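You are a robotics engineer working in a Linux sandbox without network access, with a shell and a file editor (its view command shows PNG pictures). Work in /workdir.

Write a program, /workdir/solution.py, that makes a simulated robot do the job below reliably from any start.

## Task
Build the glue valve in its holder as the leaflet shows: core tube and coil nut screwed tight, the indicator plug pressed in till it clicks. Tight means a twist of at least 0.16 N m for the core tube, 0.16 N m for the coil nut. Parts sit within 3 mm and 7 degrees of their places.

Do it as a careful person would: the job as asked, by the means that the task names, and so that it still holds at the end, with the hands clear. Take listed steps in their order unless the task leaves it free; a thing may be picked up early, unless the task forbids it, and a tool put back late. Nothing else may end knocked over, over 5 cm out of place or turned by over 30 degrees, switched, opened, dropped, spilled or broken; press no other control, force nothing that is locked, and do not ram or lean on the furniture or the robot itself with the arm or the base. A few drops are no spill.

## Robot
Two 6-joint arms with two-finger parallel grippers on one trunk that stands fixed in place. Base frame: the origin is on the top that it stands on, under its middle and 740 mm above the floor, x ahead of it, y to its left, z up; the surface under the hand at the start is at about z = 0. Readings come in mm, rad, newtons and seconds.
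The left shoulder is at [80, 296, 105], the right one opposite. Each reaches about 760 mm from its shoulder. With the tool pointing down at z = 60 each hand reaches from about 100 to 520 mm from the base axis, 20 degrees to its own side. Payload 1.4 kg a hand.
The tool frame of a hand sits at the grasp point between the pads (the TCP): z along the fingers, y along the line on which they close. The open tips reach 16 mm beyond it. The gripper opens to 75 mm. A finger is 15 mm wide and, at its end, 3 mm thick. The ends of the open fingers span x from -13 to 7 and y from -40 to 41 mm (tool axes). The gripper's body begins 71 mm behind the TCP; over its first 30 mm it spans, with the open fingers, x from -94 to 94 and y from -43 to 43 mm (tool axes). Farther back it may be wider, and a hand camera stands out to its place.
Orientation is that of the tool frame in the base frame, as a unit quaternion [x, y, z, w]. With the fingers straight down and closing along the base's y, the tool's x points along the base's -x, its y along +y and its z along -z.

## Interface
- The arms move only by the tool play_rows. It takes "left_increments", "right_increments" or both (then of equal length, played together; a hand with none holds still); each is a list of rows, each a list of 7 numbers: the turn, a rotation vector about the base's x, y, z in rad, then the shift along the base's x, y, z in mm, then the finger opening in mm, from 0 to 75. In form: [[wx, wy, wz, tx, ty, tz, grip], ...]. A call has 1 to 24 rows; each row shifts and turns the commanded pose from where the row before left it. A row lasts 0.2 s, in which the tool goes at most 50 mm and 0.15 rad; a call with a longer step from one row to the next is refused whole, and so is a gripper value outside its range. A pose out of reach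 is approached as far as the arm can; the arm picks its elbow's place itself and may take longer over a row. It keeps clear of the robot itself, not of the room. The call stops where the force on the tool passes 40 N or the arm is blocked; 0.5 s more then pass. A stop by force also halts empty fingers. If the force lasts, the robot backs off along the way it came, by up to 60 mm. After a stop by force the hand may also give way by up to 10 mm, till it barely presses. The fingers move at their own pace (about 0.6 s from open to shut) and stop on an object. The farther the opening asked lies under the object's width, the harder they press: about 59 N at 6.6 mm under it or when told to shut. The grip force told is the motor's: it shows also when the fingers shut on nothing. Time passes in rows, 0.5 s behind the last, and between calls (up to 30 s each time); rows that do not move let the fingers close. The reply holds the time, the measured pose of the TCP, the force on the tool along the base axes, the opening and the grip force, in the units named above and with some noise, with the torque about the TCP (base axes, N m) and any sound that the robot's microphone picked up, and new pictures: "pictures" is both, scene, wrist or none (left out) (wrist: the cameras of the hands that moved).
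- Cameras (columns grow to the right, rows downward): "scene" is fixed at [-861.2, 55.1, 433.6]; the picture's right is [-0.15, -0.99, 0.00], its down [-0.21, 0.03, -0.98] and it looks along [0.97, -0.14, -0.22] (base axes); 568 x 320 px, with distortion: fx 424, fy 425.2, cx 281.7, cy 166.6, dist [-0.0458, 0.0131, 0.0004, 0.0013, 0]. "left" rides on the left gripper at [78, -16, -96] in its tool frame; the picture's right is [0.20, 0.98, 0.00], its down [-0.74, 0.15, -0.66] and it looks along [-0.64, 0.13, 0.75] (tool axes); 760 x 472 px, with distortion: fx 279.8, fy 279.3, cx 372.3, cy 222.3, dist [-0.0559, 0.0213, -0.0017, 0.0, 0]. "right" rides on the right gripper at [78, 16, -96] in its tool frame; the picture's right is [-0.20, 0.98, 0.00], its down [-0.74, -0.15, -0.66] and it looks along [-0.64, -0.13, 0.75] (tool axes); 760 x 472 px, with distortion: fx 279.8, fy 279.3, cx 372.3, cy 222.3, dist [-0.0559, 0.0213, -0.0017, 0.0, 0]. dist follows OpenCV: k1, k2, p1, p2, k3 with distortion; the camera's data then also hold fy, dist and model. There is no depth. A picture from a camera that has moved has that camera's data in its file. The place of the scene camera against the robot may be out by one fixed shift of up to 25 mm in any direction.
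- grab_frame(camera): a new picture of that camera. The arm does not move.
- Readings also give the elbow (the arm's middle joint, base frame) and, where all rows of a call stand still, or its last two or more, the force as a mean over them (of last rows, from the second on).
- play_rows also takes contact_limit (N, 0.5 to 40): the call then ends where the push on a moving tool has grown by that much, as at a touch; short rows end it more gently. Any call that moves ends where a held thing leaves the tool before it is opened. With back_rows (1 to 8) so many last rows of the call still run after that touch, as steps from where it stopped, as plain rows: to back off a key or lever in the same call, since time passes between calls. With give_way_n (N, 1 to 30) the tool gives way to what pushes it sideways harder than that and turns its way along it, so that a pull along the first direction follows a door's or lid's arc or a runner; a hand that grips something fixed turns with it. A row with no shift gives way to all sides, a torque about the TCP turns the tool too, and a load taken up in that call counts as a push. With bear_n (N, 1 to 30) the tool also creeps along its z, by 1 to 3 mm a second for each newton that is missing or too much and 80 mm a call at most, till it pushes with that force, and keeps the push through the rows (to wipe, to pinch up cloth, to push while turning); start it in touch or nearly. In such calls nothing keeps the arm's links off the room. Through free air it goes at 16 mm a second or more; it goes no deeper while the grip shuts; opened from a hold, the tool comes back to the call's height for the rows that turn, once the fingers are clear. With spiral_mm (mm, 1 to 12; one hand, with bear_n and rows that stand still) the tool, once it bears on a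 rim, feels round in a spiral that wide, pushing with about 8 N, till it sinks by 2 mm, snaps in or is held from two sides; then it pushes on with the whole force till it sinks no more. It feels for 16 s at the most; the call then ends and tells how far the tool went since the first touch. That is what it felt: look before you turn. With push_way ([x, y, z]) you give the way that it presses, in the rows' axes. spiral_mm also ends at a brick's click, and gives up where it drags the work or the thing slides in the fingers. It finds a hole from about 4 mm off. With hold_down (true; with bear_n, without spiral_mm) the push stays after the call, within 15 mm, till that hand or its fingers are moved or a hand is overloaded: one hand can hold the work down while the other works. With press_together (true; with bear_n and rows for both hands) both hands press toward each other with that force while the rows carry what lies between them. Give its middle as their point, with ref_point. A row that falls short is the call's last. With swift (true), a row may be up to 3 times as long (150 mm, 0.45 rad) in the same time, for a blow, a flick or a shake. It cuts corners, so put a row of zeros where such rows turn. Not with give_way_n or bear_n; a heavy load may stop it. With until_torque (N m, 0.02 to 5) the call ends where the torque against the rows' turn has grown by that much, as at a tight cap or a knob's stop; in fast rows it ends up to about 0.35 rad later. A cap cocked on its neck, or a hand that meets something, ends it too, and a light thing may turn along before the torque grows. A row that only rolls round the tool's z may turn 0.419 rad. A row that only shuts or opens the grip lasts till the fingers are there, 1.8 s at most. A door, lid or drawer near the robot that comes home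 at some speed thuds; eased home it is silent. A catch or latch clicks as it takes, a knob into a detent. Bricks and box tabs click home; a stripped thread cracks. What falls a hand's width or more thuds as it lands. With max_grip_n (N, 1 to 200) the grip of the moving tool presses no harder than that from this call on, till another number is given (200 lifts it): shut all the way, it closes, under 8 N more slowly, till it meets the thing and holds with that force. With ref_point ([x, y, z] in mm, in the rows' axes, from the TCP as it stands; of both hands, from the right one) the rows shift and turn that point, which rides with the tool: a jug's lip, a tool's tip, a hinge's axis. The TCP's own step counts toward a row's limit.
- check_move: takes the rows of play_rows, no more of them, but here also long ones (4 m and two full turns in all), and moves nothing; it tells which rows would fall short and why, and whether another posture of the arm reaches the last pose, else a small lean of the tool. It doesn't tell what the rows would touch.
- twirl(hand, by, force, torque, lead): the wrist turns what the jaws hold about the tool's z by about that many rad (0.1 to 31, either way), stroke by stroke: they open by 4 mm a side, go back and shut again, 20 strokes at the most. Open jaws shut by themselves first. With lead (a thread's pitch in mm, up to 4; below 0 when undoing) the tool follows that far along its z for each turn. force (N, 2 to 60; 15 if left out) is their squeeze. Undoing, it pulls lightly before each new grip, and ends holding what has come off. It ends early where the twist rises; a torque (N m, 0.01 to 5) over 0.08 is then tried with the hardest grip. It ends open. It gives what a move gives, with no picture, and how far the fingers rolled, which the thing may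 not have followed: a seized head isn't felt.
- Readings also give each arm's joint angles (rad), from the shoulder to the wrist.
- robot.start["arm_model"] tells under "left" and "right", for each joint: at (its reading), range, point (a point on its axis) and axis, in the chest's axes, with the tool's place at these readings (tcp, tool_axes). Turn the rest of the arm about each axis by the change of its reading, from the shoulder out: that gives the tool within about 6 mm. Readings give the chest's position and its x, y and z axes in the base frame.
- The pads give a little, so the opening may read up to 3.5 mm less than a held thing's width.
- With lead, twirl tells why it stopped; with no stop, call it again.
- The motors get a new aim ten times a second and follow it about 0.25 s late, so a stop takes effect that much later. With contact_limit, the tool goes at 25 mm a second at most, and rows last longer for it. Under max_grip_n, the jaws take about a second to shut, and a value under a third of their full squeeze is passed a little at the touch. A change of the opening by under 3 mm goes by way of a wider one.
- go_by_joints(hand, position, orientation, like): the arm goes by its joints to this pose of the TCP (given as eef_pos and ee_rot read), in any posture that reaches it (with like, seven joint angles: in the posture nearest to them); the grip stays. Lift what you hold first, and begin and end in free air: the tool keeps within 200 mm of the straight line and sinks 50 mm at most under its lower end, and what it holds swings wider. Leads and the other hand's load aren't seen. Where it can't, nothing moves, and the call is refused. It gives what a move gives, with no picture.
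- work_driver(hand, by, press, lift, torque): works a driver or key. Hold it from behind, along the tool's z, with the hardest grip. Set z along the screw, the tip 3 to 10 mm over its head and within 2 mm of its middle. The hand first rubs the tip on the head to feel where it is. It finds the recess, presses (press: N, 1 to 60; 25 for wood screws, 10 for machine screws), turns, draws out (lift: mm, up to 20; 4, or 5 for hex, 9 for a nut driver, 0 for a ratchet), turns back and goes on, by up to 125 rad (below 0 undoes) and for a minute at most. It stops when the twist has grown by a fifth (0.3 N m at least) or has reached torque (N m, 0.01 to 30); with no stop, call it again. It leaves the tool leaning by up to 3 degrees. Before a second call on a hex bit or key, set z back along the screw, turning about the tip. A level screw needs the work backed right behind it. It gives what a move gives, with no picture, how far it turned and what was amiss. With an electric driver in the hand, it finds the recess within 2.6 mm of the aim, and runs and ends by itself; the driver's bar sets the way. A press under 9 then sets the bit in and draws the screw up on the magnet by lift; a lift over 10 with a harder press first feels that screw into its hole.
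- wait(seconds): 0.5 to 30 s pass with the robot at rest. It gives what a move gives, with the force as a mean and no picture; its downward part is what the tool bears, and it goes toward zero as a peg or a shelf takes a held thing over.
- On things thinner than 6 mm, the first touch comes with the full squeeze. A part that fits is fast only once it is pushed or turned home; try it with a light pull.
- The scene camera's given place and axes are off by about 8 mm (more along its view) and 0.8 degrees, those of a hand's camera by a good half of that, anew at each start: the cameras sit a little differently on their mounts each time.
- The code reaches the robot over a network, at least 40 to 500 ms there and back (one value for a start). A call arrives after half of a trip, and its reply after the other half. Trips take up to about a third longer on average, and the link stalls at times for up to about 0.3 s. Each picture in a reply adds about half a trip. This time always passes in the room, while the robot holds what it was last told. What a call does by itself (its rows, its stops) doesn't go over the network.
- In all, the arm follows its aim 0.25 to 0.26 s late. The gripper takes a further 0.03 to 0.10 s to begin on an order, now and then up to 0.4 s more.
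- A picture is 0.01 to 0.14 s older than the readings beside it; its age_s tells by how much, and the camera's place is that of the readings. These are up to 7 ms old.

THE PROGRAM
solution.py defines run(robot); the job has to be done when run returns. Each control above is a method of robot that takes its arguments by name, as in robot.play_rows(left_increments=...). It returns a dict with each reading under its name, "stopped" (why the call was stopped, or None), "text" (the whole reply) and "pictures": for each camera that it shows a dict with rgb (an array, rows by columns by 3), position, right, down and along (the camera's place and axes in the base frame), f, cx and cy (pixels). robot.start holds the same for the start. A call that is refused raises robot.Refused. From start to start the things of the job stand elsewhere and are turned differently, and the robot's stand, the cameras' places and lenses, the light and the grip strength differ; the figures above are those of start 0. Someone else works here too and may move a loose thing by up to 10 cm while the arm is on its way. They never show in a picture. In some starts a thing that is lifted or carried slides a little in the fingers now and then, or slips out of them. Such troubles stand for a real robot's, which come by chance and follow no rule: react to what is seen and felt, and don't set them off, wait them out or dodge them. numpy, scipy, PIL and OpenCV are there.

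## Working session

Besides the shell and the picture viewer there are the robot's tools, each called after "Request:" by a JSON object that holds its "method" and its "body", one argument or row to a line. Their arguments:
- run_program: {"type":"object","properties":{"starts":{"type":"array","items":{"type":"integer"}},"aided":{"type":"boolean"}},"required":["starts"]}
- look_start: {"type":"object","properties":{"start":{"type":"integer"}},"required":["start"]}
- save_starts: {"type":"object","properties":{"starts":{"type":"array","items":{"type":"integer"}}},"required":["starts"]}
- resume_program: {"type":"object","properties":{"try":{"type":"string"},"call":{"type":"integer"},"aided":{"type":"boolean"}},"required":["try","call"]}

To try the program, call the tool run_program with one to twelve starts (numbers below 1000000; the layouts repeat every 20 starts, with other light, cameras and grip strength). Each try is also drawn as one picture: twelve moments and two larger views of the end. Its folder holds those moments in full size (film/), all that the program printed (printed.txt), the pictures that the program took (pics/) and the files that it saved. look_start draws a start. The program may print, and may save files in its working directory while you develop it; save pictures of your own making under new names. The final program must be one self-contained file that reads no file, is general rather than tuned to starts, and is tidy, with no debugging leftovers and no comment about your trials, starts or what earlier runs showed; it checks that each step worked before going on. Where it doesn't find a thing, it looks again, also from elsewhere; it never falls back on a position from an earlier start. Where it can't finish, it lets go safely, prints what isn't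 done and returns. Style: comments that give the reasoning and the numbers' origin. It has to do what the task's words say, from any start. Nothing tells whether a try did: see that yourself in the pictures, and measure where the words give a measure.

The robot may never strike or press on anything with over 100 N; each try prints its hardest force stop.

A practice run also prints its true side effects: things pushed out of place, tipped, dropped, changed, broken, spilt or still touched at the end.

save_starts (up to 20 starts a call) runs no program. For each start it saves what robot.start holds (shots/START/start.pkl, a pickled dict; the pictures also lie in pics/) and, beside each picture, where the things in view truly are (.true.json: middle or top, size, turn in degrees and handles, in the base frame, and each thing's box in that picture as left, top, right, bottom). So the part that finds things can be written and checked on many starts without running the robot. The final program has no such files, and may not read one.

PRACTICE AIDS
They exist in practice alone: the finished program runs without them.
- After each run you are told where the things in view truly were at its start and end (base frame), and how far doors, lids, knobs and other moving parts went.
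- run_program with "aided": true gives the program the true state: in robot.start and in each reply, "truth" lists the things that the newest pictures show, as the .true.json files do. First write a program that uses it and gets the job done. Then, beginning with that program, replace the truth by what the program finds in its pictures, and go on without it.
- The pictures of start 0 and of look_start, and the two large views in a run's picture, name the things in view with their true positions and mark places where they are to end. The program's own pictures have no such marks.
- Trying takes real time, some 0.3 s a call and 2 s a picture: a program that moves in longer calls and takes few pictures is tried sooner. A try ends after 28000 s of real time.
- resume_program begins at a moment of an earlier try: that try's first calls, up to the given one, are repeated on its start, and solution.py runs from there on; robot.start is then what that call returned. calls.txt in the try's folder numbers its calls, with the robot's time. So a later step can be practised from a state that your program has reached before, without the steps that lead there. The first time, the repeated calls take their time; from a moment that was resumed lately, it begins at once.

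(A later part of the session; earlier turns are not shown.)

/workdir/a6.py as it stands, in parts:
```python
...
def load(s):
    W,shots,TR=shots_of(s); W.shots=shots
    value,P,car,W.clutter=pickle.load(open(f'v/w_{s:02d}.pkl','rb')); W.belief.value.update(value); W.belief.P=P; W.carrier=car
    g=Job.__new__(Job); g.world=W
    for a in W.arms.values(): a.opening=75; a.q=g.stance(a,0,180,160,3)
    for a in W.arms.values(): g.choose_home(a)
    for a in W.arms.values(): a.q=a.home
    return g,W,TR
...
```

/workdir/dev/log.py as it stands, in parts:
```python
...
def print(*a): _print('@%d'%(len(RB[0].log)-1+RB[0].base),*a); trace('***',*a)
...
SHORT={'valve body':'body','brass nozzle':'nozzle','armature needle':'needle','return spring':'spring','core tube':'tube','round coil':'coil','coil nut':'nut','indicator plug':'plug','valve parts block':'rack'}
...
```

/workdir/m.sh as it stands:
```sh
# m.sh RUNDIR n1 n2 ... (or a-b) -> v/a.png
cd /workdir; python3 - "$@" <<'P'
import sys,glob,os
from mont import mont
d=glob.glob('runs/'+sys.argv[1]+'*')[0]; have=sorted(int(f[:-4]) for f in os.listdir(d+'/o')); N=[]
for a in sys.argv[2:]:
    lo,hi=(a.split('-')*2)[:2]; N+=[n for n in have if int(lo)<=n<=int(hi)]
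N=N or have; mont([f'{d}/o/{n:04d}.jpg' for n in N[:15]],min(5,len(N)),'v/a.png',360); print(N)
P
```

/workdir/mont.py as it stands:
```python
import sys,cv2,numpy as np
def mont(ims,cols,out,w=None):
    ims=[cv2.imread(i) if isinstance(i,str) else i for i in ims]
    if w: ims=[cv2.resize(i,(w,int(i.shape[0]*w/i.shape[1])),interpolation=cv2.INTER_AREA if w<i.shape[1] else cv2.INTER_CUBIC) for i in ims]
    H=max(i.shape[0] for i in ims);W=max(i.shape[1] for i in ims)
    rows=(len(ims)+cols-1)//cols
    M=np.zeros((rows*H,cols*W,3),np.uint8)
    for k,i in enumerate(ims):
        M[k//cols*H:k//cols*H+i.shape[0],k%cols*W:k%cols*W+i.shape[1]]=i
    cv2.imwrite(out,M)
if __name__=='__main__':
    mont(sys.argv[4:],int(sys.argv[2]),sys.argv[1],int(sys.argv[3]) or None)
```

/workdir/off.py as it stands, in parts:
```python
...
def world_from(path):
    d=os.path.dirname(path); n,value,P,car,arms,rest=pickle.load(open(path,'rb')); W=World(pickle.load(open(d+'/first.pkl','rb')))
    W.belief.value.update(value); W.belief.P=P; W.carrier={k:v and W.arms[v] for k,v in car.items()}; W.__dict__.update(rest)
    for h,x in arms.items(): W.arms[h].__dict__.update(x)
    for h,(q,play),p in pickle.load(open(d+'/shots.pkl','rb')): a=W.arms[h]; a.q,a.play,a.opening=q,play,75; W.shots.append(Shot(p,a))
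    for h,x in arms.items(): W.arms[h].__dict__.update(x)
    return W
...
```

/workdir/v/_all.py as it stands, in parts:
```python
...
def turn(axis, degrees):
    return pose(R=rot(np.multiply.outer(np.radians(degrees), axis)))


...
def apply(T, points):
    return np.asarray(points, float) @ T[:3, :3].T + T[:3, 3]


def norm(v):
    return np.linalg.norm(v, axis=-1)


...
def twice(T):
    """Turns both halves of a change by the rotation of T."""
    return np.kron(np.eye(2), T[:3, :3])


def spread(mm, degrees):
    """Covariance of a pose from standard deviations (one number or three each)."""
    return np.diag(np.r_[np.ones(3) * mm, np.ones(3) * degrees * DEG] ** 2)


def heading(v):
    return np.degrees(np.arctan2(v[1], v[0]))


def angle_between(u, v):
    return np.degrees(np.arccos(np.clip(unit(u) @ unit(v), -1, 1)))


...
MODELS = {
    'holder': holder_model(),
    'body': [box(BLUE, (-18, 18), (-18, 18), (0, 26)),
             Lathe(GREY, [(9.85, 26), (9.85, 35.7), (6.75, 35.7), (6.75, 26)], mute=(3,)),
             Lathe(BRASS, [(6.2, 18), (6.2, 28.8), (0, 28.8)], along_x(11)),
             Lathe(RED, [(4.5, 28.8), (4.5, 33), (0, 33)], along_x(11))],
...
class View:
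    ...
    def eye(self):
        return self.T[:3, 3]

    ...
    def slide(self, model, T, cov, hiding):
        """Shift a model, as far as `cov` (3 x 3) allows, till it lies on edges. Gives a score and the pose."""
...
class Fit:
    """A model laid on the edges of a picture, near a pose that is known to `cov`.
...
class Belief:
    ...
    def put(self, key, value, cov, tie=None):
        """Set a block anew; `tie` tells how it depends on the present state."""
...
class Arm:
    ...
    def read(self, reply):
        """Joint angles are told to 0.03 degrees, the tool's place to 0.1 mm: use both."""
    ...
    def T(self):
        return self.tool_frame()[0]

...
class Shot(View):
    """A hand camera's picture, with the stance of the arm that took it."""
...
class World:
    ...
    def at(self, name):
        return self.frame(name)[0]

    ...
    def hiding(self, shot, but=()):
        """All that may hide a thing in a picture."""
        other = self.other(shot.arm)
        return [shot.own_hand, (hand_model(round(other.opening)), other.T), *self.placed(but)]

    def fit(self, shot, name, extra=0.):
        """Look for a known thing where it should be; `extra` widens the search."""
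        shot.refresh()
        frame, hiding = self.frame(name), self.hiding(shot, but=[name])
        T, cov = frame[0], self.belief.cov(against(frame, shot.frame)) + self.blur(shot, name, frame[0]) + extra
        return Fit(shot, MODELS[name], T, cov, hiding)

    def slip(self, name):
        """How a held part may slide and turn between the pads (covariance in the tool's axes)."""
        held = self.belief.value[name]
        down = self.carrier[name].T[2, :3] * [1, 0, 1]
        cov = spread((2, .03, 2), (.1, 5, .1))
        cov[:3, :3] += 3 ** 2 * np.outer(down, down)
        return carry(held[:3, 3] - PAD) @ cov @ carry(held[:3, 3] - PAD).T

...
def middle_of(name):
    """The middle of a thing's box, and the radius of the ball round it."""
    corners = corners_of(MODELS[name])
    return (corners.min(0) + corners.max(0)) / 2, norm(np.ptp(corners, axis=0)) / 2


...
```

```bash
cd /workdir && sed -n '/CHECKPOINT coil/,/CHECKPOINT plug/p' runs/046_start75/trace.txt | grep -v "^stroke" | cut -c1-200 | head -70; python3 - <<'EOF'
from off import *
L=pickle.load(open('runs/046_start75/log.pkl','rb'))
for n,e in enumerate(L):
    if 'world' in e and n>560 and (n<720 or n>980 and n<1060 or n>1180 and n<1240):
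        v,car=e['world'][:2]; t=[x for x in e['rep']['truth'] if x['name']=='round coil']
        if 'coil' in car and not car['coil']: print(n,e['world'][4],'coil yaw rel holder %.1f'%((heading(v['coil'][:,0])-heading(v['holder'][:,0]))%360-180),'holder %.1f'%heading(v['holder'][:,0]),t and t[0]['yaw'])
EOF
./m.sh 046_start75 1028-1046 1191-1229
```

```text
CHECKPOINT coil 502
plan coil 5.1 left lean -22.0 at [ 113. -128.    0.] None
511 l expect coil coi=0.03/1.2 |  z 0.1 tilt 0.2 | true [69, -77, 18] foot 0 tilt 0 yaw -150
*** coil: the coil is not seen where it was
find coil 1 (np.float64(0.56), np.int64(1), array([ 66., -76.,  18.]), np.float64(1.0)) ([69.0, -77.0, 18.0], 0)
519 lookout (no coil)
lookout [ 64. -77.  19.] ('right', array([ -80., -221.,  144.]))
find coil 2 (np.float64(1.28), np.int64(2), array([ 71., -71.,  18.]), np.float64(1.0)) ([69.0, -77.0, 18.0], 0)
*** plan coil 12.1 right lean -38.0 at [ 55. -82.   0.] [ 220. -227.    0.]
523 r expect coil hol=0.66/0.8 coi=0.73/1.5 |  z 0.0 tilt 0.0 | true [69, -77, 18] foot 0 tilt 0 yaw -150
526 r expect coil coi=0.62/1.6 |  z 0.0 tilt 0.0 | true [69, -77, 18] foot 0 tilt 0 yaw -150
540 r expect coil coi=0.58/2.4 |  z 0.0 tilt 0.0 | true [69, -76, 18] foot -1 tilt 2 yaw -150
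554 r seize coil coi=0.57/2.7 |  z 0.1 tilt 0.3 | true [69, -77, 18] foot -1 tilt 2 yaw -153
556 r expect coil coi=0.60/0.9 |  z 27.8 tilt 0.6 | true [70, -76, 46] foot 27 tilt 2 yaw -153
561 r put_down coil hol=0.65/1.3 coi=0.62/0.8 |  z 6.0 tilt 1.3 | true [213, -211, 25] foot 6 tilt 2 yaw -26
564 r put_down coil hol=0.63/1.0 coi=0.61/0.6 |  z -1.0 tilt 0.3 | true [214, -217, 18] foot -1 tilt 3 yaw -26
568 r put_down coil hol=0.66/2.5 coi=0.71/1.5 |  z -0.4 tilt 1.6 | true [215, -217, 18] foot 0 tilt 0 yaw -26
plan coil 4.3 right lean -22.0 at [ 223. -227.   -0.] None
573 r expect coil hol=0.67/1.5 coi=0.65/0.6 |  z -0.3 tilt 1.4 | true [215, -217, 18] foot 0 tilt 0 yaw -26
577 r expect coil hol=0.69/0.4 coi=0.65/0.8 |  z -0.2 tilt 1.3 | true [215, -217, 18] foot 0 tilt 0 yaw -26
581 r expect coil hol=0.62/0.3 coi=0.64/1.2 |  z -0.1 tilt 1.2 | true [215, -217, 18] foot 0 tilt 0 yaw -26
583 r seize coil hol=0.58/0.3 coi=0.63/0.7 |  z -0.1 tilt 1.1 | true [215, -217, 18] foot 0 tilt 0 yaw -26
585 r expect coil hol=0.64/1.4 coi=0.65/0.7 |  z 27.3 tilt 1.7 | true [219, -217, 45] foot 26 tilt 1 yaw -26
588 r expect coil hol=0.79/1.6 coi=0.63/0.6 | xy [4.24 0.8 ] depth -25.7 sd [0.66 0.68 0.81] z 127.6 tilt 1.3 | true [376, 40, 145] foot 127 tilt 1 yaw -91
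592 l witnesses coil hol=0.66/0.5 coi=0.63/0.9 tub=0.58/0.3 | xy [4.55 0.79] depth -25.6 sd [0.67 0.47 0.38] z 127.4 tilt 1.4 | true [376, 40, 145] foot 126 tilt 1 yaw -91
613 r hover coil hol=0.76/0.7 coi=0.62/0.7 tub=0.62/0.3 | xy [ 1.14 -0.44] depth -2.3 sd [0.3  0.32 0.63] z 104.1 tilt 0.2 | true [375, 42, 122] foot 104 tilt 0 yaw -90
614 l hover coil hol=0.65/0.6 tub=0.50/0.4 coi=0.62/0.9 | xy [ 1.19 -0.42] depth -2.5 sd [0.32 0.29 0.38] z 104.3 tilt 0.2 | true [375, 42, 122] foot 104 tilt 0 yaw -90
628 r hover coil hol=0.79/0.7 coi=0.62/0.6 tub=0.65/0.8 | xy [ 1.56 -1.13] depth 0.1 sd [0.25 0.26 0.54] z 101.7 tilt 0.1 | true [374, 42, 120] foot 101 tilt 0 yaw -90
629 l hover coil hol=0.65/0.5 tub=0.51/0.2 coi=0.59/0.8 | xy [ 1.6  -1.13] depth 0.2 sd [0.28 0.26 0.36] z 101.6 tilt 0.0 | true [374, 42, 120] foot 101 tilt 0 yaw -90
643 r hover coil hol=0.78/0.6 coi=0.63/0.4 tub=0.70/0.6 | xy [ 1.75 -0.37] depth -0.9 sd [0.24 0.24 0.5 ] z 102.8 tilt 0.1 | true [375, 42, 121] foot 102 tilt 0 yaw -90
644 l hover coil hol=0.63/0.5 tub=0.52/0.6 coi=0.59/0.7 | xy [ 1.79 -0.42] depth -0.9 sd [0.29 0.25 0.34] z 102.8 tilt 0.1 | true [375, 42, 121] foot 102 tilt 0 yaw -90
646 r insert coil hol=0.73/1.1 coi=0.65/0.4 tub=0.54/0.2 | xy [ 0.77 -0.12] depth 10.6 sd [0.2  0.21 0.45] z 91.2 tilt 1.3 | true [375, 43, 109] foot 90 tilt 1 yaw -90
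648 r insert coil hol=0.71/1.3 coi=0.62/0.2 tub=0.46/1.3 | xy [ 0.59 -0.29] depth 35.3 sd [0.22 0.23 0.5 ] z 66.6 tilt 0.2 | true [375, 43, 85] foot 66 tilt 1 yaw -90
652 bring (no coil)
*** ok coil 652 66.0 0
CHECKPOINT nut 652
plan nut 5.9 right lean 15.0 at [475. -65.  -0.] None
660 r expect nut hol=0.62/0.7 nut=0.67/0.7 |  z -0.2 tilt 0.0 | true [476, -55, 8] foot 0 tilt 0 yaw 17
664 r expect nut hol=0.59/0.8 nut=0.61/1.1 |  z -0.2 tilt 0.0 | true [476, -55, 8] foot 0 tilt 0 yaw 17
668 r expect nut hol=0.56/1.0 nut=0.62/0.8 |  z -0.2 tilt 0.0 | true [476, -55, 8] foot 0 tilt 0 yaw 17
670 r seize nut hol=0.55/0.6 nut=0.66/0.8 |  z -0.2 tilt 0.4 | true [476, -55, 8] foot 0 tilt 0 yaw 17
672 r expect nut hol=0.61/0.8 nut=0.62/0.6 |  z 29.5 tilt 0.7 | true [475, -55, 38] foot 30 tilt 0 yaw 17
675 r expect nut hol=0.65/0.8 nut=0.66/0.7 tub=0.52/0.4 | xy [-0.29  0.56] depth -14.5 sd [0.44 0.39 0.47] z 131.4 tilt 0.4 | true [376, 30, 139] foot 131 tilt 1 yaw -14
686 r hover nut hol=0.65/0.9 nut=0.64/0.4 tub=0.58/0.5 | xy [-0.26 -0.71] depth -3.0 sd [0.43 0.34 0.47] z 119.9 tilt 0.4 | true [375, 30, 127] foot 119 tilt 0 yaw -14
689 r hover nut hol=0.65/0.8 nut=0.66/0.5 tub=0.56/0.4 | xy [ 0.21 -0.39] depth -2.9 sd [0.4  0.32 0.43] z 119.8 tilt 0.5 | true [375, 30, 127] foot 119 tilt 1 yaw -13
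691 r insert nut hol=0.65/0.9 nut=0.67/0.3 tub=0.41/0.6 | xy [ 0.14 -0.93] depth 5.6 sd [0.38 0.3  0.43] z 111.3 tilt 1.6 | true [375, 30, 119] foot 110 tilt 1 yaw -13
695 bring (no nut)
702 l lookout nut hol=0.66/0.5 nut=0.49/0.4 tub=0.62/0.9 | xy [-0.11  0.12] depth 6.7 sd [0.32 0.29 0.25] z 110.2 tilt 0.6 | true [375, 30, 118] foot 110 tilt 0 yaw -13
lookout [377.  54.  92.] ('left', array([224., 144., 160.]))
706 l expect nut hol=0.57/0.9 nut=0.64/1.2 tub=0.45/0.2 | xy [-0.13  0.02] depth 6.7 sd [0.26 0.26 0.22] z 110.2 tilt 0.6 | true [375, 30, 118] foot 110 tilt 0 yaw -13
709 l expect nut hol=0.54/1.0 nut=0.61/0.7 tub=0.47/0.3 | xy [-0.13  0.  ] depth 6.7 sd [0.23 0.24 0.2 ] z 110.3 tilt 0.7 | true [375, 30, 118] foot 110 tilt 0 yaw -13
712 l expect nut hol=0.57/0.6 nut=0.60/0.3 tub=0.54/0.4 | xy [-0.14  0.01] depth 6.6 sd [0.21 0.23 0.19] z 110.3 tilt 0.6 | true [375, 30, 118] foot 110 tilt 0 yaw -13
714 l seize nut hol=0.57/0.9 nut=0.62/0.5 tub=0.54/0.3 | xy [-0.16 -0.  ] depth 6.6 sd [0.2  0.22 0.18] z 110.3 tilt 0.7 | true [375, 30, 118] foot 110 tilt 0 yaw -13
715 l straighten nut hol=0.56/0.5 nut=0.60/0.4 tub=0.52/0.2 | xy [-0.17 -0.01] depth 6.6 sd [0.19 0.21 0.17] z 110.3 tilt 0.7 | true [375, 30, 118] foot 110 tilt 0 yaw -13
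716 l straighten nut hol=0.55/0.5 nut=0.61/0.4 tub=0.52/0.3 | xy [-0.18 -0.02] depth 6.6 sd [0.18 0.21 0.17] z 110.3 tilt 0.6 | true [375, 30, 118] foot 110 tilt 0 yaw -13
720 l straighten nut hol=0.54/0.6 nut=0.61/0.8 tub=0.43/0.2 | xy [-0.2  -0.04] depth 6.6 sd [0.18 0.2  0.17] z 110.3 tilt 0.7 | true [375, 30, 118] foot 110 tilt 0 yaw -13
724 l reach nut hol=0.66/0.8 nut=0.59/0.5 tub=0.48/0.5 | xy [-0.18 -0.05] depth 6.6 sd [0.16 0.17 0.14] z 110.3 tilt 0.7 | true [375, 30, 118] foot 110 tilt 0 yaw -13
727 l reach nut hol=0.66/0.6 nut=0.60/0.5 tub=0.51/0.6 | xy [-0.15 -0.04] depth 6.7 sd [0.14 0.15 0.13] z 110.3 tilt 0.7 | true [375, 30, 118] foot 110 tilt 0 yaw -13
733 l reach nut hol=0.65/0.6 nut=0.58/0.5 tub=0.57/0.5 | xy [-0.14 -0.04] depth 6.7 sd [0.14 0.14 0.11] z 110.3 tilt 0.7 | true [375, 30, 118] foot 110 tilt 0 yaw -13
745 l screw nut hol=0.65/0.8 nut=0.58/0.4 tub=0.57/0.3 | xy [-0.14 -0.05] depth 6.7 sd [0.13 0.13 0.11] z 110.3 tilt 0.7 | true [375, 30, 118] foot 110 tilt 0 yaw -13
761 l screw nut hol=0.66/0.7 nut=0.61/0.5 tub=0.54/0.4 | xy [-0.14 -0.06] depth 7.2 sd [0.15 0.15 0.23] z 109.8 tilt 0.7 | true [375, 30, 118] foot 110 tilt 0 yaw -157
777 l screw nut hol=0.64/0.7 nut=0.62/0.5 tub=0.56/0.7 | xy [-0.14 -0.06] depth 7.7 sd [0.17 0.17 0.24] z 109.3 tilt 0.8 | true [375, 30, 117] foot 109 tilt 0 yaw 59
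793 l screw nut hol=0.65/0.7 nut=0.59/0.5 tub=0.62/0.9 | xy [-0.14 -0.07] depth 8.3 sd [0.19 0.18 0.24] z 108.8 tilt 0.8 | true [375, 30, 117] foot 109 tilt 0 yaw -85
809 l screw nut hol=0.63/0.6 nut=0.62/0.3 tub=0.58/0.5 | xy [-0.13 -0.07] depth 8.8 sd [0.2  0.19 0.24] z 108.3 tilt 0.8 | true [375, 30, 116] foot 108 tilt 0 yaw 132
825 l screw nut hol=0.64/0.6 nut=0.63/0.4 tub=0.54/0.7 | xy [-0.14 -0.08] depth 9.3 sd [0.21 0.2  0.25] z 107.7 tilt 0.8 | true [375, 30, 116] foot 108 tilt 0 yaw -12
841 l screw nut hol=0.64/0.5 nut=0.63/0.4 tub=0.53/0.7 | xy [-0.15 -0.09] depth 9.9 sd [0.22 0.21 0.25] z 107.2 tilt 0.9 | true [375, 30, 115] foot 107 tilt 0 yaw -156
857 l screw nut hol=0.64/0.6 nut=0.63/0.4 tub=0.54/0.6 | xy [-0.16 -0.1 ] depth 10.3 sd [0.23 0.22 0.26] z 106.8 tilt 0.9 | true [375, 30, 115] foot 107 tilt 0 yaw 60
873 l screw nut hol=0.65/0.4 nut=0.67/0.3 tub=0.50/0.5 | xy [-0.17 -0.13] depth 10.9 sd [0.24 0.23 0.26] z 106.2 tilt 0.9 | true [375, 30, 114] foot 106 tilt 0 yaw -84
890 l screw nut hol=0.65/0.6 nut=0.68/0.2 tub=0.46/0.4 | xy [-0.16 -0.12] depth 11.4 sd [0.25 0.23 0.26] z 105.8 tilt 0.9 | true [375, 30, 114] foot 106 tilt 0 yaw 133
906 l screw nut hol=0.65/0.5 nut=0.64/0.3 tub=0.54/0.7 | xy [-0.14 -0.11] depth 11.8 sd [0.26 0.24 0.27] z 105.3 tilt 1.0 | true [375, 30, 113] foot 105 tilt 0 yaw -11
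568 put_down coil yaw rel holder 64.3 holder -91.5 -26.0
573 expect coil yaw rel holder 64.4 holder -91.5 -26.0
577 expect coil yaw rel holder 64.4 holder -91.5 -26.0
581 expect coil yaw rel holder 64.4 holder -91.5 -26.0
660 expect coil yaw rel holder -0.3 holder -91.5 -90.0
664 expect coil yaw rel holder -0.3 holder -91.5 -90.0
668 expect coil yaw rel holder -0.3 holder -91.5 -90.0
670 seize coil yaw rel holder -0.3 holder -91.5 -90.0
672 expect coil yaw rel holder -0.3 holder -91.5 -90.0
675 expect coil yaw rel holder -0.2 holder -91.5 -90.0
686 hover coil yaw rel holder -0.2 holder -91.5 -90.0
689 hover coil yaw rel holder -0.1 holder -91.5 -90.0
691 insert coil yaw rel holder -0.1 holder -91.5 -90.0
702 lookout coil yaw rel holder -4.2 holder -91.5 -90.0
706 expect coil yaw rel holder -0.3 holder -91.5 -90.0
709 expect coil yaw rel holder -0.3 holder -91.5 -90.0
712 expect coil yaw rel holder -0.2 holder -91.5 -90.0
999 screw coil yaw rel holder -0.0 holder -91.5 -92.0
1009 screw coil yaw rel holder -0.1 holder -91.5 -92.0
1013 expect coil yaw rel holder -0.1 holder -91.5 -92.0
1016 expect coil yaw rel holder -0.1 holder -91.5 -92.0
1021 expect coil yaw rel holder -0.1 holder -91.5 -92.0
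1023 seize coil yaw rel holder -0.1 holder -91.5 -92.0
1025 expect coil yaw rel holder 5.7 holder -91.5 -92.0
1028 expect coil yaw rel holder 5.9 holder -91.5 -92.0
1032 witnesses coil yaw rel holder 5.8 holder -91.5 -92.0
1036 hover coil yaw rel holder 5.9 holder -91.5 -92.0
1037 hover coil yaw rel holder 5.9 holder -91.5 -92.0
1039 insert coil yaw rel holder 6.0 holder -91.5 -92.0
1043 hover coil yaw rel holder 6.0 holder -91.5 -92.0
1044 hover coil yaw rel holder 6.0 holder -91.5 -92.0
1046 insert coil yaw rel holder 6.1 holder -91.5 -92.0
1051 hover coil yaw rel holder 6.2 holder -91.5 -92.0
1052 hover coil yaw rel holder 6.2 holder -91.5 -92.0
1054 insert coil yaw rel holder 6.2 holder -91.5 -92.0
1186 seize coil yaw rel holder 6.4 holder -91.5 -92.0
1188 expect coil yaw rel holder 6.4 holder -91.5 -92.0
1191 expect coil yaw rel holder 6.4 holder -91.5 -92.0
1195 witnesses coil yaw rel holder 6.4 holder -91.5 -92.0
1219 hover coil yaw rel holder 6.4 holder -91.5 -92.0
1220 hover coil yaw rel holder 6.4 holder -91.5 -92.0
1226 hover coil yaw rel holder 6.4 holder -91.5 -92.0
1227 hover coil yaw rel holder 6.4 holder -91.5 -92.0
1229 insert coil yaw rel holder 6.3 holder -91.5 -92.0
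1234 hover coil yaw rel holder 6.3 holder -91.5 -92.0
1235 hover coil yaw rel holder 6.3 holder -91.5 -92.0
1239 hover coil yaw rel holder 6.3 holder -91.5 -92.0
[1028, 1032, 1036, 1037, 1039, 1043, 1044, 1046, 1191, 1195, 1219, 1220, 1226, 1227, 1229]
```

View /workdir/v/a.png

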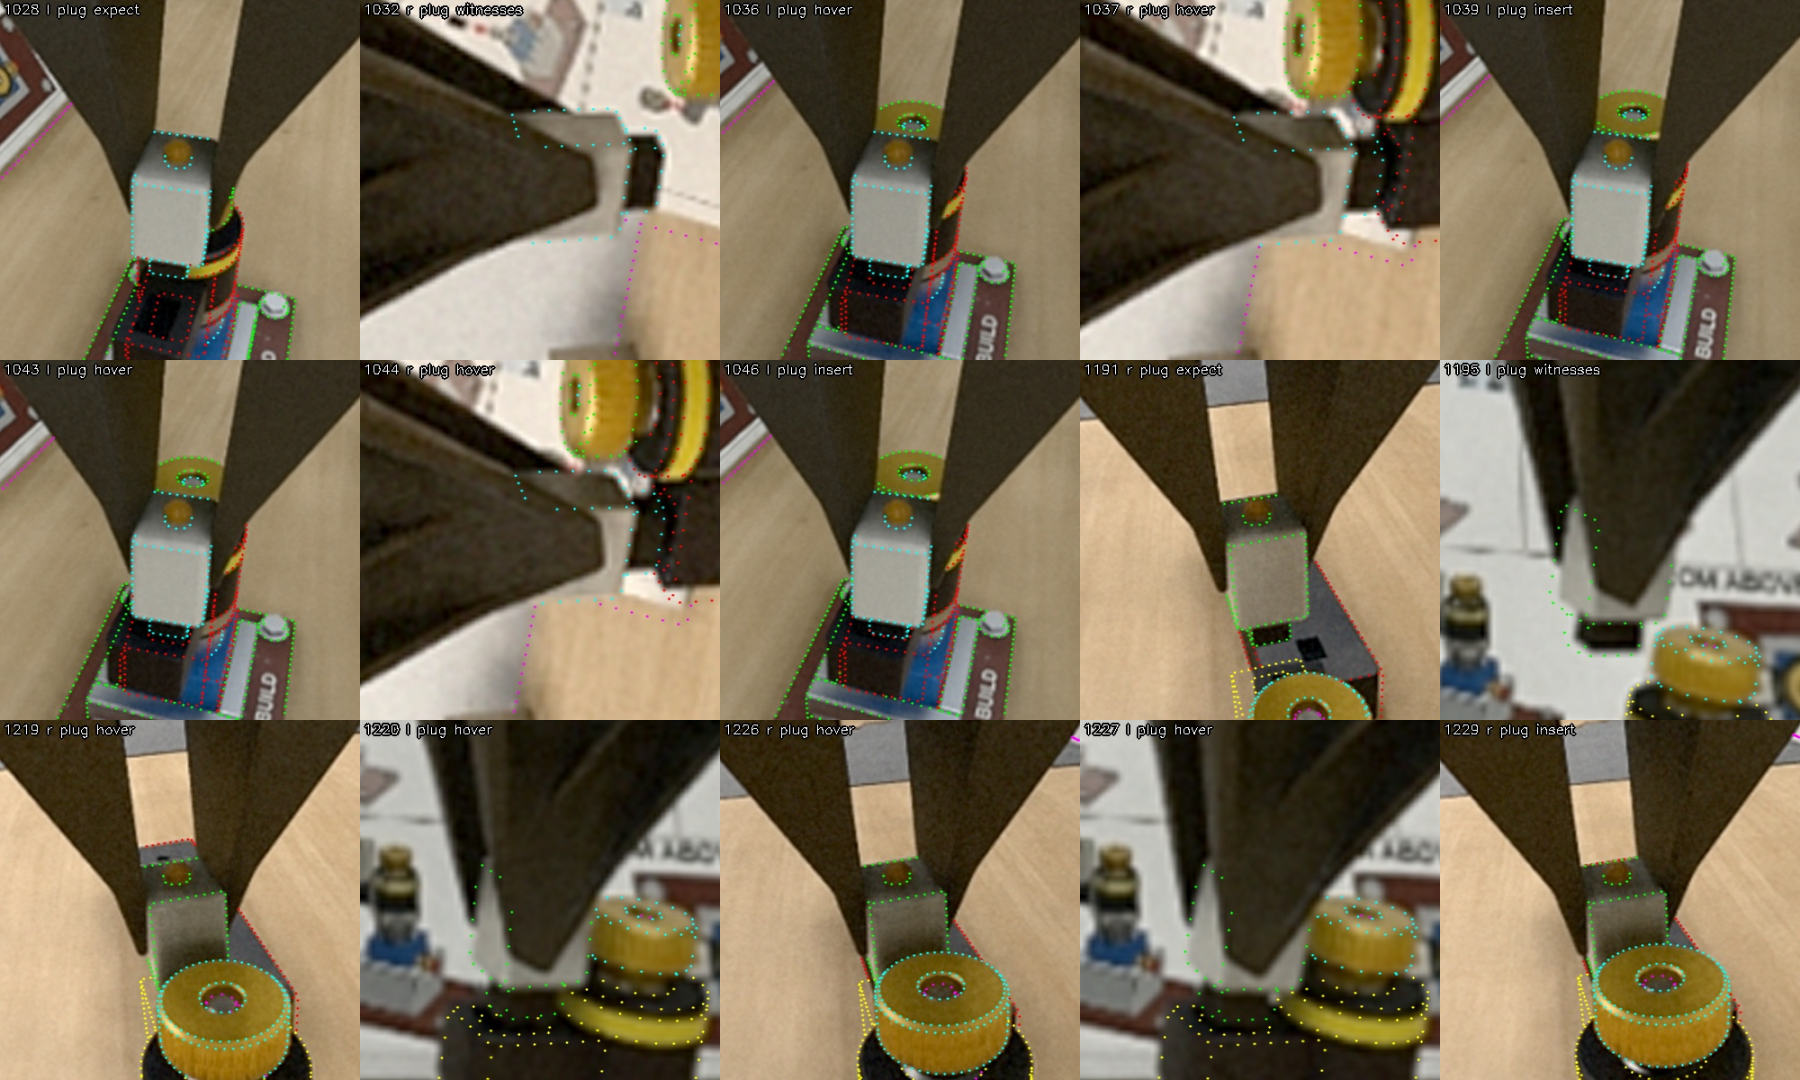

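```bash
cd /workdir && ./m.sh 046_start76 232-256; cat rp.py | head -60
```

```text
[232, 234, 238, 245, 248, 250, 252, 254, 256]
from lib import *
import os
SHORT={'valve body':'body','brass nozzle':'nozzle','armature needle':'needle','return spring':'spring','core tube':'tube','round coil':'coil','coil nut':'nut','indicator plug':'plug','valve parts block':'rack'}
def truth_pose(t):
    n=SHORT.get(t['name'],t['name']); c=np.array(t['centre']); R=turn(Z,t['yaw']+180*(n=='coil')); off={'body':7.3,'coil':13.5}.get(n,0)
    if t['tilt']>45: return pose(c)@R@turn(X,t['tilt'])@pose((0,0,-t['size'][2]/2))
    return pose(c)@R@pose((-off,0,-t['size'][2]/2))
def shots_of(s):
    L=survey(s); W=World(L[0]['rep']); shots=[]; P={h:[] for h in HANDS}; TR={}
    for e in L:
        for t in e['rep'].get('truth') or []: TR.setdefault(SHORT.get(t['name'],t['name']),t)
    for e in L[1:]:
        r=e['rep']
        if 'left_eef_pos' not in r: continue
        for a in W.arms.values(): a.read(r)
        for h,p in r.get('pictures',{}).items():
            if h in HANDS and W.arms[h].opening>70 and len(P[h])<6: P[h].append(p); shots.append(Shot(p,W.arms[h]))
    for h in HANDS: W.learn_camera(W.arms[h],P[h])
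    return W,shots,TR
if __name__=='__main__':
    W,shots,TR=shots_of(int(sys.argv[1])); mont([cv2.rotate(sh.rgb[:,:,::-1],cv2.ROTATE_180) for sh in shots],3,'v/a.png'); print(len(shots)); print({k:(t['centre'],t['tilt']) for k,t in TR.items()})
```

View /workdir/v/a.png

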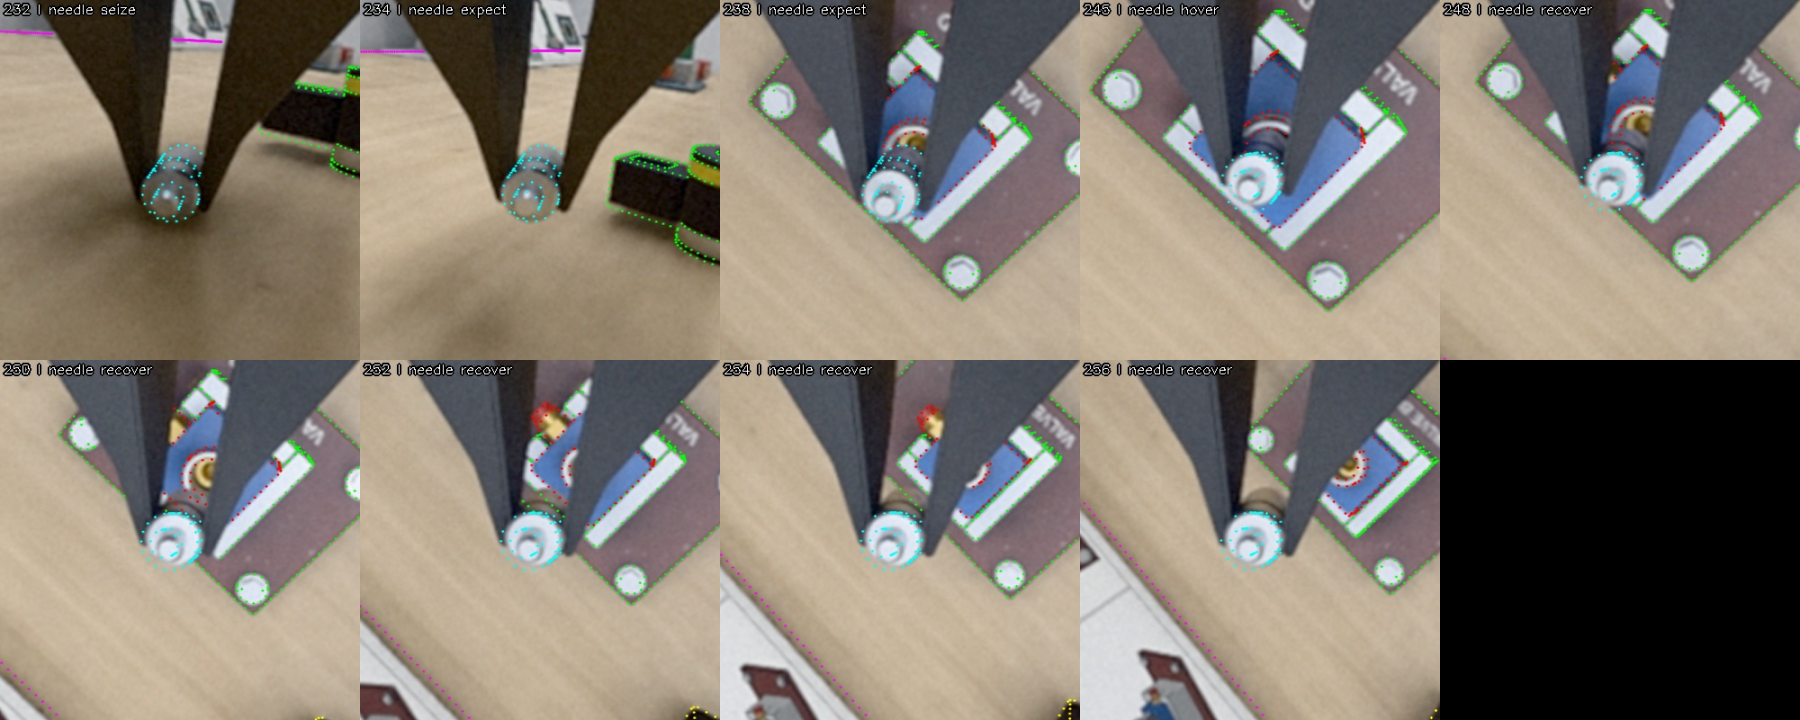

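```bash
cd /workdir && cat > a25.py <<'EOF'
from off import *
ev=[]
for d in sorted(glob.glob('runs/0[34][6-9]_start*')):
    if d[5:8] not in('036','038','039','046') or not os.path.exists(d+'/log.pkl'): continue
    L=pickle.load(open(d+'/log.pkl','rb')); prev=None
    for n,e in enumerate(L):
        if 'world' not in e: continue
        v,car,camT,tool,text,name=e['world']; h=car.get(name)
        if not h: prev=None; continue
        if h not in e['rep']['pictures']: continue
        t=[x for x in e['rep']['truth'] or [] if SHORT.get(x['name'])==name]; T=tool@v[name]
        cur=(n,v[name],t and (apply(T,middle_of(name)[0])-t[0]['centre']),t and (min(angle_between(T[:3,2],Z),180)-t[0]['tilt']))
        if prev:
            a=angle_between(prev[1][:3,2],v[name][:3,2]); m=middle_of(name)[0]; s=norm(apply(prev[1],m)-apply(v[name],m))
            if (a>2.5 or s>1.8) and t and len(prev[2]):
                print(d[5:],name,prev[0],n,text,'turn %.1f shift %.1f'%(a,s),'| err change',(cur[2]-prev[2]).round(1),'tilt err %.0f -> %.0f'%(prev[3],cur[3])); ev.append((d,name,prev[0],n))
        prev=cur
    L=None
pickle.dump(ev,open('v/ev.pkl','wb'))
EOF
python3 a25.py
```

```text
036_start17 nozzle 147 162 hover turn 3.6 shift 1.0 | err change [-0.5  0.5  0.9] tilt err -1 -> 4
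036_start18 needle 153 161 hover turn 0.1 shift 1.9 | err change [2.3 1.6 0.8] tilt err -0 -> -1
036_start18 plug 752 756 expect turn 5.4 shift 2.8 | err change [-4.2  1.   0.9] tilt err -1 -> -1
036_start26 coil 638 641 insert turn 3.7 shift 5.1 | err change [0.6 0.1 0.5] tilt err 0 -> -1
036_start30 body 142 147 recover turn 12.9 shift 1.3 | err change [ 0.4 -1.5  1.8] tilt err -0 -> -4
036_start31 plug 857 860 insert turn 3.6 shift 1.2 | err change [ 0.2 -1.4  0.9] tilt err -1 -> 3
036_start32 needle 278 282 expect turn 3.9 shift 1.2 | err change [-10.4  -3.7  -0.8] tilt err -0 -> 3
036_start33 body 63 67 expect turn 4.0 shift 2.0 | err change [-0.1 -1.   0.1] tilt err -0 -> 0
038_start45 nozzle 117 120 insert turn 33.0 shift 12.3 | err change [ -2.1 -12.3   2.6] tilt err -1 -> 30
038_start45 nozzle 120 124 recover turn 2.9 shift 15.7 | err change [  4.1   6.6 -17.4] tilt err 30 -> -12
038_start50 plug 994 998 expect turn 4.0 shift 1.9 | err change [ 2.3 -1.5 -0. ] tilt err 1 -> 1
039_start55 nozzle 179 184 put_down turn 1.5 shift 1.8 | err change [-3.6  6.2  0. ] tilt err -0 -> -0
039_start55 spring 348 350 expect turn 14.3 shift 1.5 | err change [ 0.1 -1.  -0.6] tilt err -1 -> 13
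039_start55 tube 394 396 recover turn 3.0 shift 31.9 | err change [ -2.7  -2.2 -31.5] tilt err -1 -> -3
039_start55 tube 396 400 put_down turn 2.9 shift 2.6 | err change [-2.4  3.6 -1.1] tilt err -3 -> -0
039_start58 body 60 63 expect turn 4.0 shift 1.9 | err change [-7.2 -5.  -0.5] tilt err 0 -> -0
039_start58 tube 263 269 expect turn 0.4 shift 28.8 | err change [-2.4 -4.6  1.6] tilt err 0 -> 0
039_start69 spring 339 342 expect turn 4.2 shift 3.2 | err change [ 2.  -1.9 -2.8] tilt err -1 -> 3
046_start59 needle 168 170 expect turn 3.3 shift 4.2 | err change [-0.4 -1.6  4.1] tilt err 0 -> 3
046_start60 nozzle 126 128 insert turn 3.2 shift 1.0 | err change [-0.4 -0.7  0.4] tilt err 0 -> 3
046_start60 coil 493 496 expect turn 4.2 shift 3.2 | err change [-6.9 -6.2 -1.4] tilt err -1 -> 1
046_start70 tube 323 325 expect turn 0.2 shift 19.7 | err change [-0.2  0.   1.6] tilt err 0 -> -1
046_start72 needle 262 264 put_down turn 2.6 shift 1.9 | err change [ 1.   0.1 -1.8] tilt err 0 -> 3
046_start72 tube 425 427 expect turn 0.2 shift 32.5 | err change [-0.9 -0.9  1.8] tilt err 1 -> 0
046_start75 plug 1191 1219 hover turn 3.4 shift 1.9 | err change [ 0.3 -0.8  1.6] tilt err 0 -> 4
046_start75 plug 1636 1639 insert turn 4.4 shift 1.3 | err change [ 0.1 -0.8  1. ] tilt err -1 -> 3
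046_start76 needle 238 245 hover turn 12.4 shift 4.7 | err change [3.2 1.5 2.3] tilt err 1 -> 11
046_start89 nozzle 132 140 hover turn 4.2 shift 0.8 | err change [-1.3  0.1 -0. ] tilt err -0 -> 5
```

```bash
cd /workdir && cat > a26.py <<'EOF'
from off import *
ev=pickle.load(open('v/ev.pkl','rb')); last=None
for d,name,p,n in ev:
    if d!=last: L=None; L=pickle.load(open(d+'/log.pkl','rb')); last=d
    W=world_from(f'{d}/ck_{name}.pkl'); v,car,camT,tool,text,_=L[n]['world']
    W.carrier={k:c and W.arms[c] for k,c in car.items()}; arm=W.carrier[name]
    for e in L[n-3:n+1]:
        for a in W.arms.values(): a.read(e['rep'])
    W.belief.value.update(v); W.belief.put(name,L[p]['world'][0][name],spread(.25,.4))
    pic=L[n]['rep']['pictures'][arm.name]; shot=Shot({**pic,'rgb':cv2.imdecode(pic['rgb'],1)},arm)
    f=W.fit(shot,name); tool=arm.T; slip=W.slip(name); out=f'{d[5:]} {name} {n} {text}: plain {f.quality:.2f} n{f.count} s{f.surprise:.1f}'
    g=W.fit(shot,name,twice(tool)@slip@twice(tool).T); out+=f' | slip {g.quality:.2f} n{g.count} s{g.surprise:.1f} turn {angle_between(g.T[:3,2],W.at(name)[:3,2]):.1f}'
    c=np.zeros((6,6)); down=tool[2,:3]*[1,0,1]; c[:3,:3]=9*np.outer(down,down)+np.diag([1,0,1])
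    g=W.fit(shot,name,twice(tool)@c@twice(tool).T); out+=f' | slide {g.quality:.2f} n{g.count} s{g.surprise:.1f} dz {g.T[2,3]-W.at(name)[2,3]:.1f}'
    print(out,flush=True)
EOF
python3 a26.py
```

```text
036_start17 nozzle 162 hover: plain 0.50 n45 s0.5 | slip 0.68 n43 s0.8 turn 3.5 | slide 0.51 n45 s0.5 dz 1.1
036_start18 needle 161 hover: plain 0.67 n84 s0.4 | slip 0.68 n84 s0.3 turn 0.3 | slide 0.54 n76 s0.5 dz -1.3
036_start18 plug 756 expect: plain 0.33 n93 s1.0 | slip 0.56 n83 s1.6 turn 5.4 | slide 0.43 n89 s1.9 dz -3.0
036_start26 coil 641 insert: plain 0.26 n368 s2.4 | slip 0.43 n345 s1.7 turn 3.7 | slide 0.34 n350 s1.2 dz -2.2
036_start30 body 147 recover: plain 0.26 n225 s0.7 | slip 0.43 n229 s2.8 turn 13.0 | slide 0.34 n231 s2.5 dz 0.2
036_start31 plug 860 insert: plain 0.44 n46 s0.6 | slip 0.57 n47 s0.8 turn 3.6 | slide 0.52 n47 s0.9 dz 0.6
036_start32 needle 282 expect: plain 0.36 n102 s0.2 | slip 0.47 n99 s1.1 turn 3.8 | slide 0.40 n98 s1.0 dz 0.1
036_start33 body 67 expect: plain 0.45 n251 s2.1 | slip 0.55 n244 s1.2 turn 4.1 | slide 0.48 n263 s2.5 dz 1.3
038_start45 nozzle 120 insert: plain 0.37 n31 s0.6 | slip 0.41 n35 s1.2 turn 0.4 | slide 0.30 n40 s1.4 dz 4.4
038_start45 nozzle 124 recover: plain 0.31 n46 s1.3 | slip 0.40 n40 s1.1 turn 1.4 | slide 0.37 n41 s0.7 dz -0.8
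038_start50 plug 998 expect: plain 0.36 n116 s1.0 | slip 0.52 n109 s1.1 turn 4.1 | slide 0.51 n110 s0.8 dz -2.3
039_start55 nozzle 184 put_down: plain 0.22 n55 s0.8 | slip 0.43 n53 s0.5 turn 1.1 | slide 0.41 n53 s0.7 dz -2.3
039_start55 spring 350 expect: plain 0.31 n40 s0.2 | slip 0.37 n43 s1.0 turn 3.9 | slide 0.42 n43 s1.1 dz -3.7
039_start55 tube 396 recover: plain 0.10 n160 s0.5 | slip 0.20 n186 s3.7 turn 4.4 | slide 0.16 n155 s0.7 dz -1.5
039_start55 tube 400 put_down: plain 0.41 n178 s1.3 | slip 0.59 n189 s1.0 turn 2.9 | slide 0.43 n177 s1.3 dz -2.0
039_start58 body 63 expect: plain 0.42 n284 s3.5 | slip 0.54 n282 s1.2 turn 3.9 | slide 0.45 n285 s1.4 dz -2.2
039_start58 tube 269 expect: plain 0.11 n152 s0.2 | slip 0.26 n174 s3.3 turn 0.9 | slide 0.18 n152 s1.0 dz 2.9
039_start69 spring 342 expect: plain 0.45 n37 s0.4 | slip 0.61 n44 s1.3 turn 4.0 | slide 0.63 n42 s1.5 dz -5.7
046_start59 needle 170 expect: plain 0.47 n112 s1.7 | slip 0.55 n111 s1.5 turn 2.6 | slide 0.51 n111 s1.7 dz -0.0
046_start60 nozzle 128 insert: plain 0.56 n30 s0.6 | slip 0.67 n31 s0.7 turn 3.1 | slide 0.53 n31 s0.4 dz 0.1
046_start60 coil 496 expect: plain 0.20 n446 s2.2 | slip 0.43 n435 s1.3 turn 4.3 | slide 0.33 n429 s2.8 dz -4.2
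046_start70 tube 325 expect: plain 0.11 n193 s1.3 | slip 0.24 n208 s2.6 turn 4.2 | slide 0.17 n200 s2.4 dz -4.7
046_start72 needle 264 put_down: plain 0.31 n110 s1.2 | slip 0.38 n106 s1.4 turn 2.8 | slide 0.45 n106 s1.1 dz -2.1
046_start72 tube 427 expect: plain 0.09 n141 s0.4 | slip 0.20 n163 s3.5 turn 2.9 | slide 0.15 n144 s0.4 dz 0.9
046_start75 plug 1219 hover: plain 0.46 n64 s0.6 | slip 0.58 n64 s0.9 turn 3.5 | slide 0.50 n63 s0.6 dz 1.7
046_start75 plug 1639 insert: plain 0.41 n55 s0.3 | slip 0.54 n54 s1.0 turn 4.5 | slide 0.43 n55 s0.5 dz 1.3
046_start76 needle 245 hover: plain 0.49 n68 s0.8 | slip 0.63 n84 s3.9 turn 14.4 | slide 0.46 n70 s0.6 dz -1.6
046_start89 nozzle 140 hover: plain 0.56 n39 s0.4 | slip 0.66 n41 s1.0 turn 4.0 | slide 0.56 n39 s0.3 dz -1.2
```

```bash
cd /workdir && cat > a27.py <<'EOF'
from off import *
d=sys.argv[1]; L=pickle.load(open(d+'/log.pkl','rb'))
for n in map(int,sys.argv[2:]):
    W=world_from(f'{d}/ck_plug.pkl'); v,car,camT,tool,text,_=L[n]['world']
    W.carrier={k:c and W.arms[c] for k,c in car.items()}; h,=L[n]['rep']['pictures']; arm=W.arms[h]
    for e in L[n-3:n+1]:
        for a in W.arms.values(): a.read(e['rep'])
    W.belief.value.update(v); T=v['coil']; y0=(heading(T[:,0])-heading(v['holder'][:,0]))%360-180
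    pic=L[n]['rep']['pictures'][h]; shot=Shot({**pic,'rgb':cv2.imdecode(pic['rgb'],1)},arm); hid=W.hiding(shot,but=['coil']); out=[]; o2=[]
    for y in range(-10,11,2):
        f=Fit(shot,MODELS['coil'],T@turn(Z,y-y0),spread(.3,.4),hid); out.append(f.quality); o2.append(shot.slide(MODELS['coil'],T@turn(Z,y-y0),.1*np.eye(3),hid)[0])
    t=[x['yaw'] for x in L[n]['rep']['truth'] if x['name']=='round coil']
    print(n,text,h,'dist %.0f n %d belief %.1f true %s'%(norm(shot.eye-T[:3,3]),f.count,y0,t and t[0]-round(heading(v['holder'][:,0]))),'\n   q',np.round(out,2),'\n   s',np.round(o2,2))
EOF
python3 a27.py runs/046_start75 702 706 1009 1013 1025 1028 1032 1036 1039 1191 1195 1219
```

```text
702 lookout left dist 216 n 281 belief -4.2 true 2.0 
   q [0.47 0.48 0.49 0.47 0.45 0.48 0.5  0.48 0.45 0.44 0.43] 
   s [0.42 0.43 0.45 0.47 0.46 0.45 0.45 0.46 0.45 0.44 0.42]
706 expect left dist 179 n 303 belief -0.3 true 2.0 
   q [0.4  0.41 0.41 0.42 0.44 0.48 0.44 0.42 0.42 0.41 0.42] 
   s [0.41 0.42 0.42 0.44 0.48 0.5  0.46 0.42 0.39 0.39 0.39]
1009 screw left dist 188 n 287 belief -0.1 true 0.0 
   q [0.53 0.52 0.53 0.57 0.58 0.62 0.54 0.52 0.52 0.53 0.52] 
   s [0.51 0.51 0.54 0.56 0.57 0.56 0.52 0.5  0.49 0.48 0.48]
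1013 expect left dist 248 n 0 belief -0.1 true 0.0 
   q [0.03 0.   0.   0.   0.   0.   0.   0.   0.   0.   0.  ] 
   s [ 0.22 -1.   -1.   -1.   -1.   -1.   -1.   -1.   -1.   -1.   -1.  ]
1025 expect left dist 244 n 17 belief 5.7 true 0.0 
   q [0.44 0.45 0.5  0.46 0.55 0.36 0.41 0.49 0.25 0.25 0.09] 
   s [0.5  0.52 0.44 0.36 0.45 0.42 0.42 0.48 0.51 0.38 0.16]
1028 expect left dist 219 n 174 belief 5.9 true 0.0 
   q [0.4  0.4  0.38 0.38 0.53 0.47 0.39 0.36 0.37 0.41 0.4 ] 
   s [0.34 0.34 0.35 0.38 0.47 0.45 0.35 0.28 0.27 0.31 0.29]
1032 witnesses right dist 294 n 187 belief 5.8 true 0.0 
   q [0.61 0.62 0.62 0.6  0.59 0.6  0.6  0.58 0.57 0.55 0.54] 
   s [0.54 0.56 0.58 0.59 0.59 0.57 0.55 0.54 0.52 0.51 0.5 ]
1036 hover left dist 202 n 138 belief 5.9 true 0.0 
   q [0.4  0.4  0.41 0.4  0.49 0.43 0.36 0.36 0.42 0.41 0.38] 
   s [0.32 0.34 0.38 0.39 0.46 0.46 0.37 0.28 0.25 0.3  0.3 ]
1039 insert left dist 199 n 124 belief 6.0 true 0.0 
   q [0.4  0.42 0.44 0.43 0.58 0.53 0.42 0.4  0.45 0.44 0.43] 
   s [0.31 0.35 0.39 0.41 0.48 0.48 0.37 0.29 0.3  0.3  0.33]
1191 expect right dist 173 n 283 belief 6.4 true 0.0 
   q [0.61 0.6  0.62 0.61 0.65 0.59 0.58 0.56 0.58 0.56 0.55] 
   s [0.62 0.64 0.64 0.65 0.66 0.63 0.59 0.59 0.58 0.57 0.55]
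1195 witnesses left dist 361 n 163 belief 6.4 true 0.0 
   q [0.53 0.54 0.53 0.5  0.5  0.52 0.52 0.51 0.5  0.48 0.46] 
   s [0.44 0.44 0.45 0.44 0.44 0.43 0.43 0.42 0.41 0.4  0.39]
1219 hover right dist 154 n 292 belief 6.4 true 0.0 
   q [0.68 0.67 0.68 0.68 0.68 0.68 0.66 0.63 0.62 0.61 0.6 ] 
   s [0.69 0.69 0.69 0.69 0.69 0.69 0.67 0.64 0.62 0.61 0.6 ]
```

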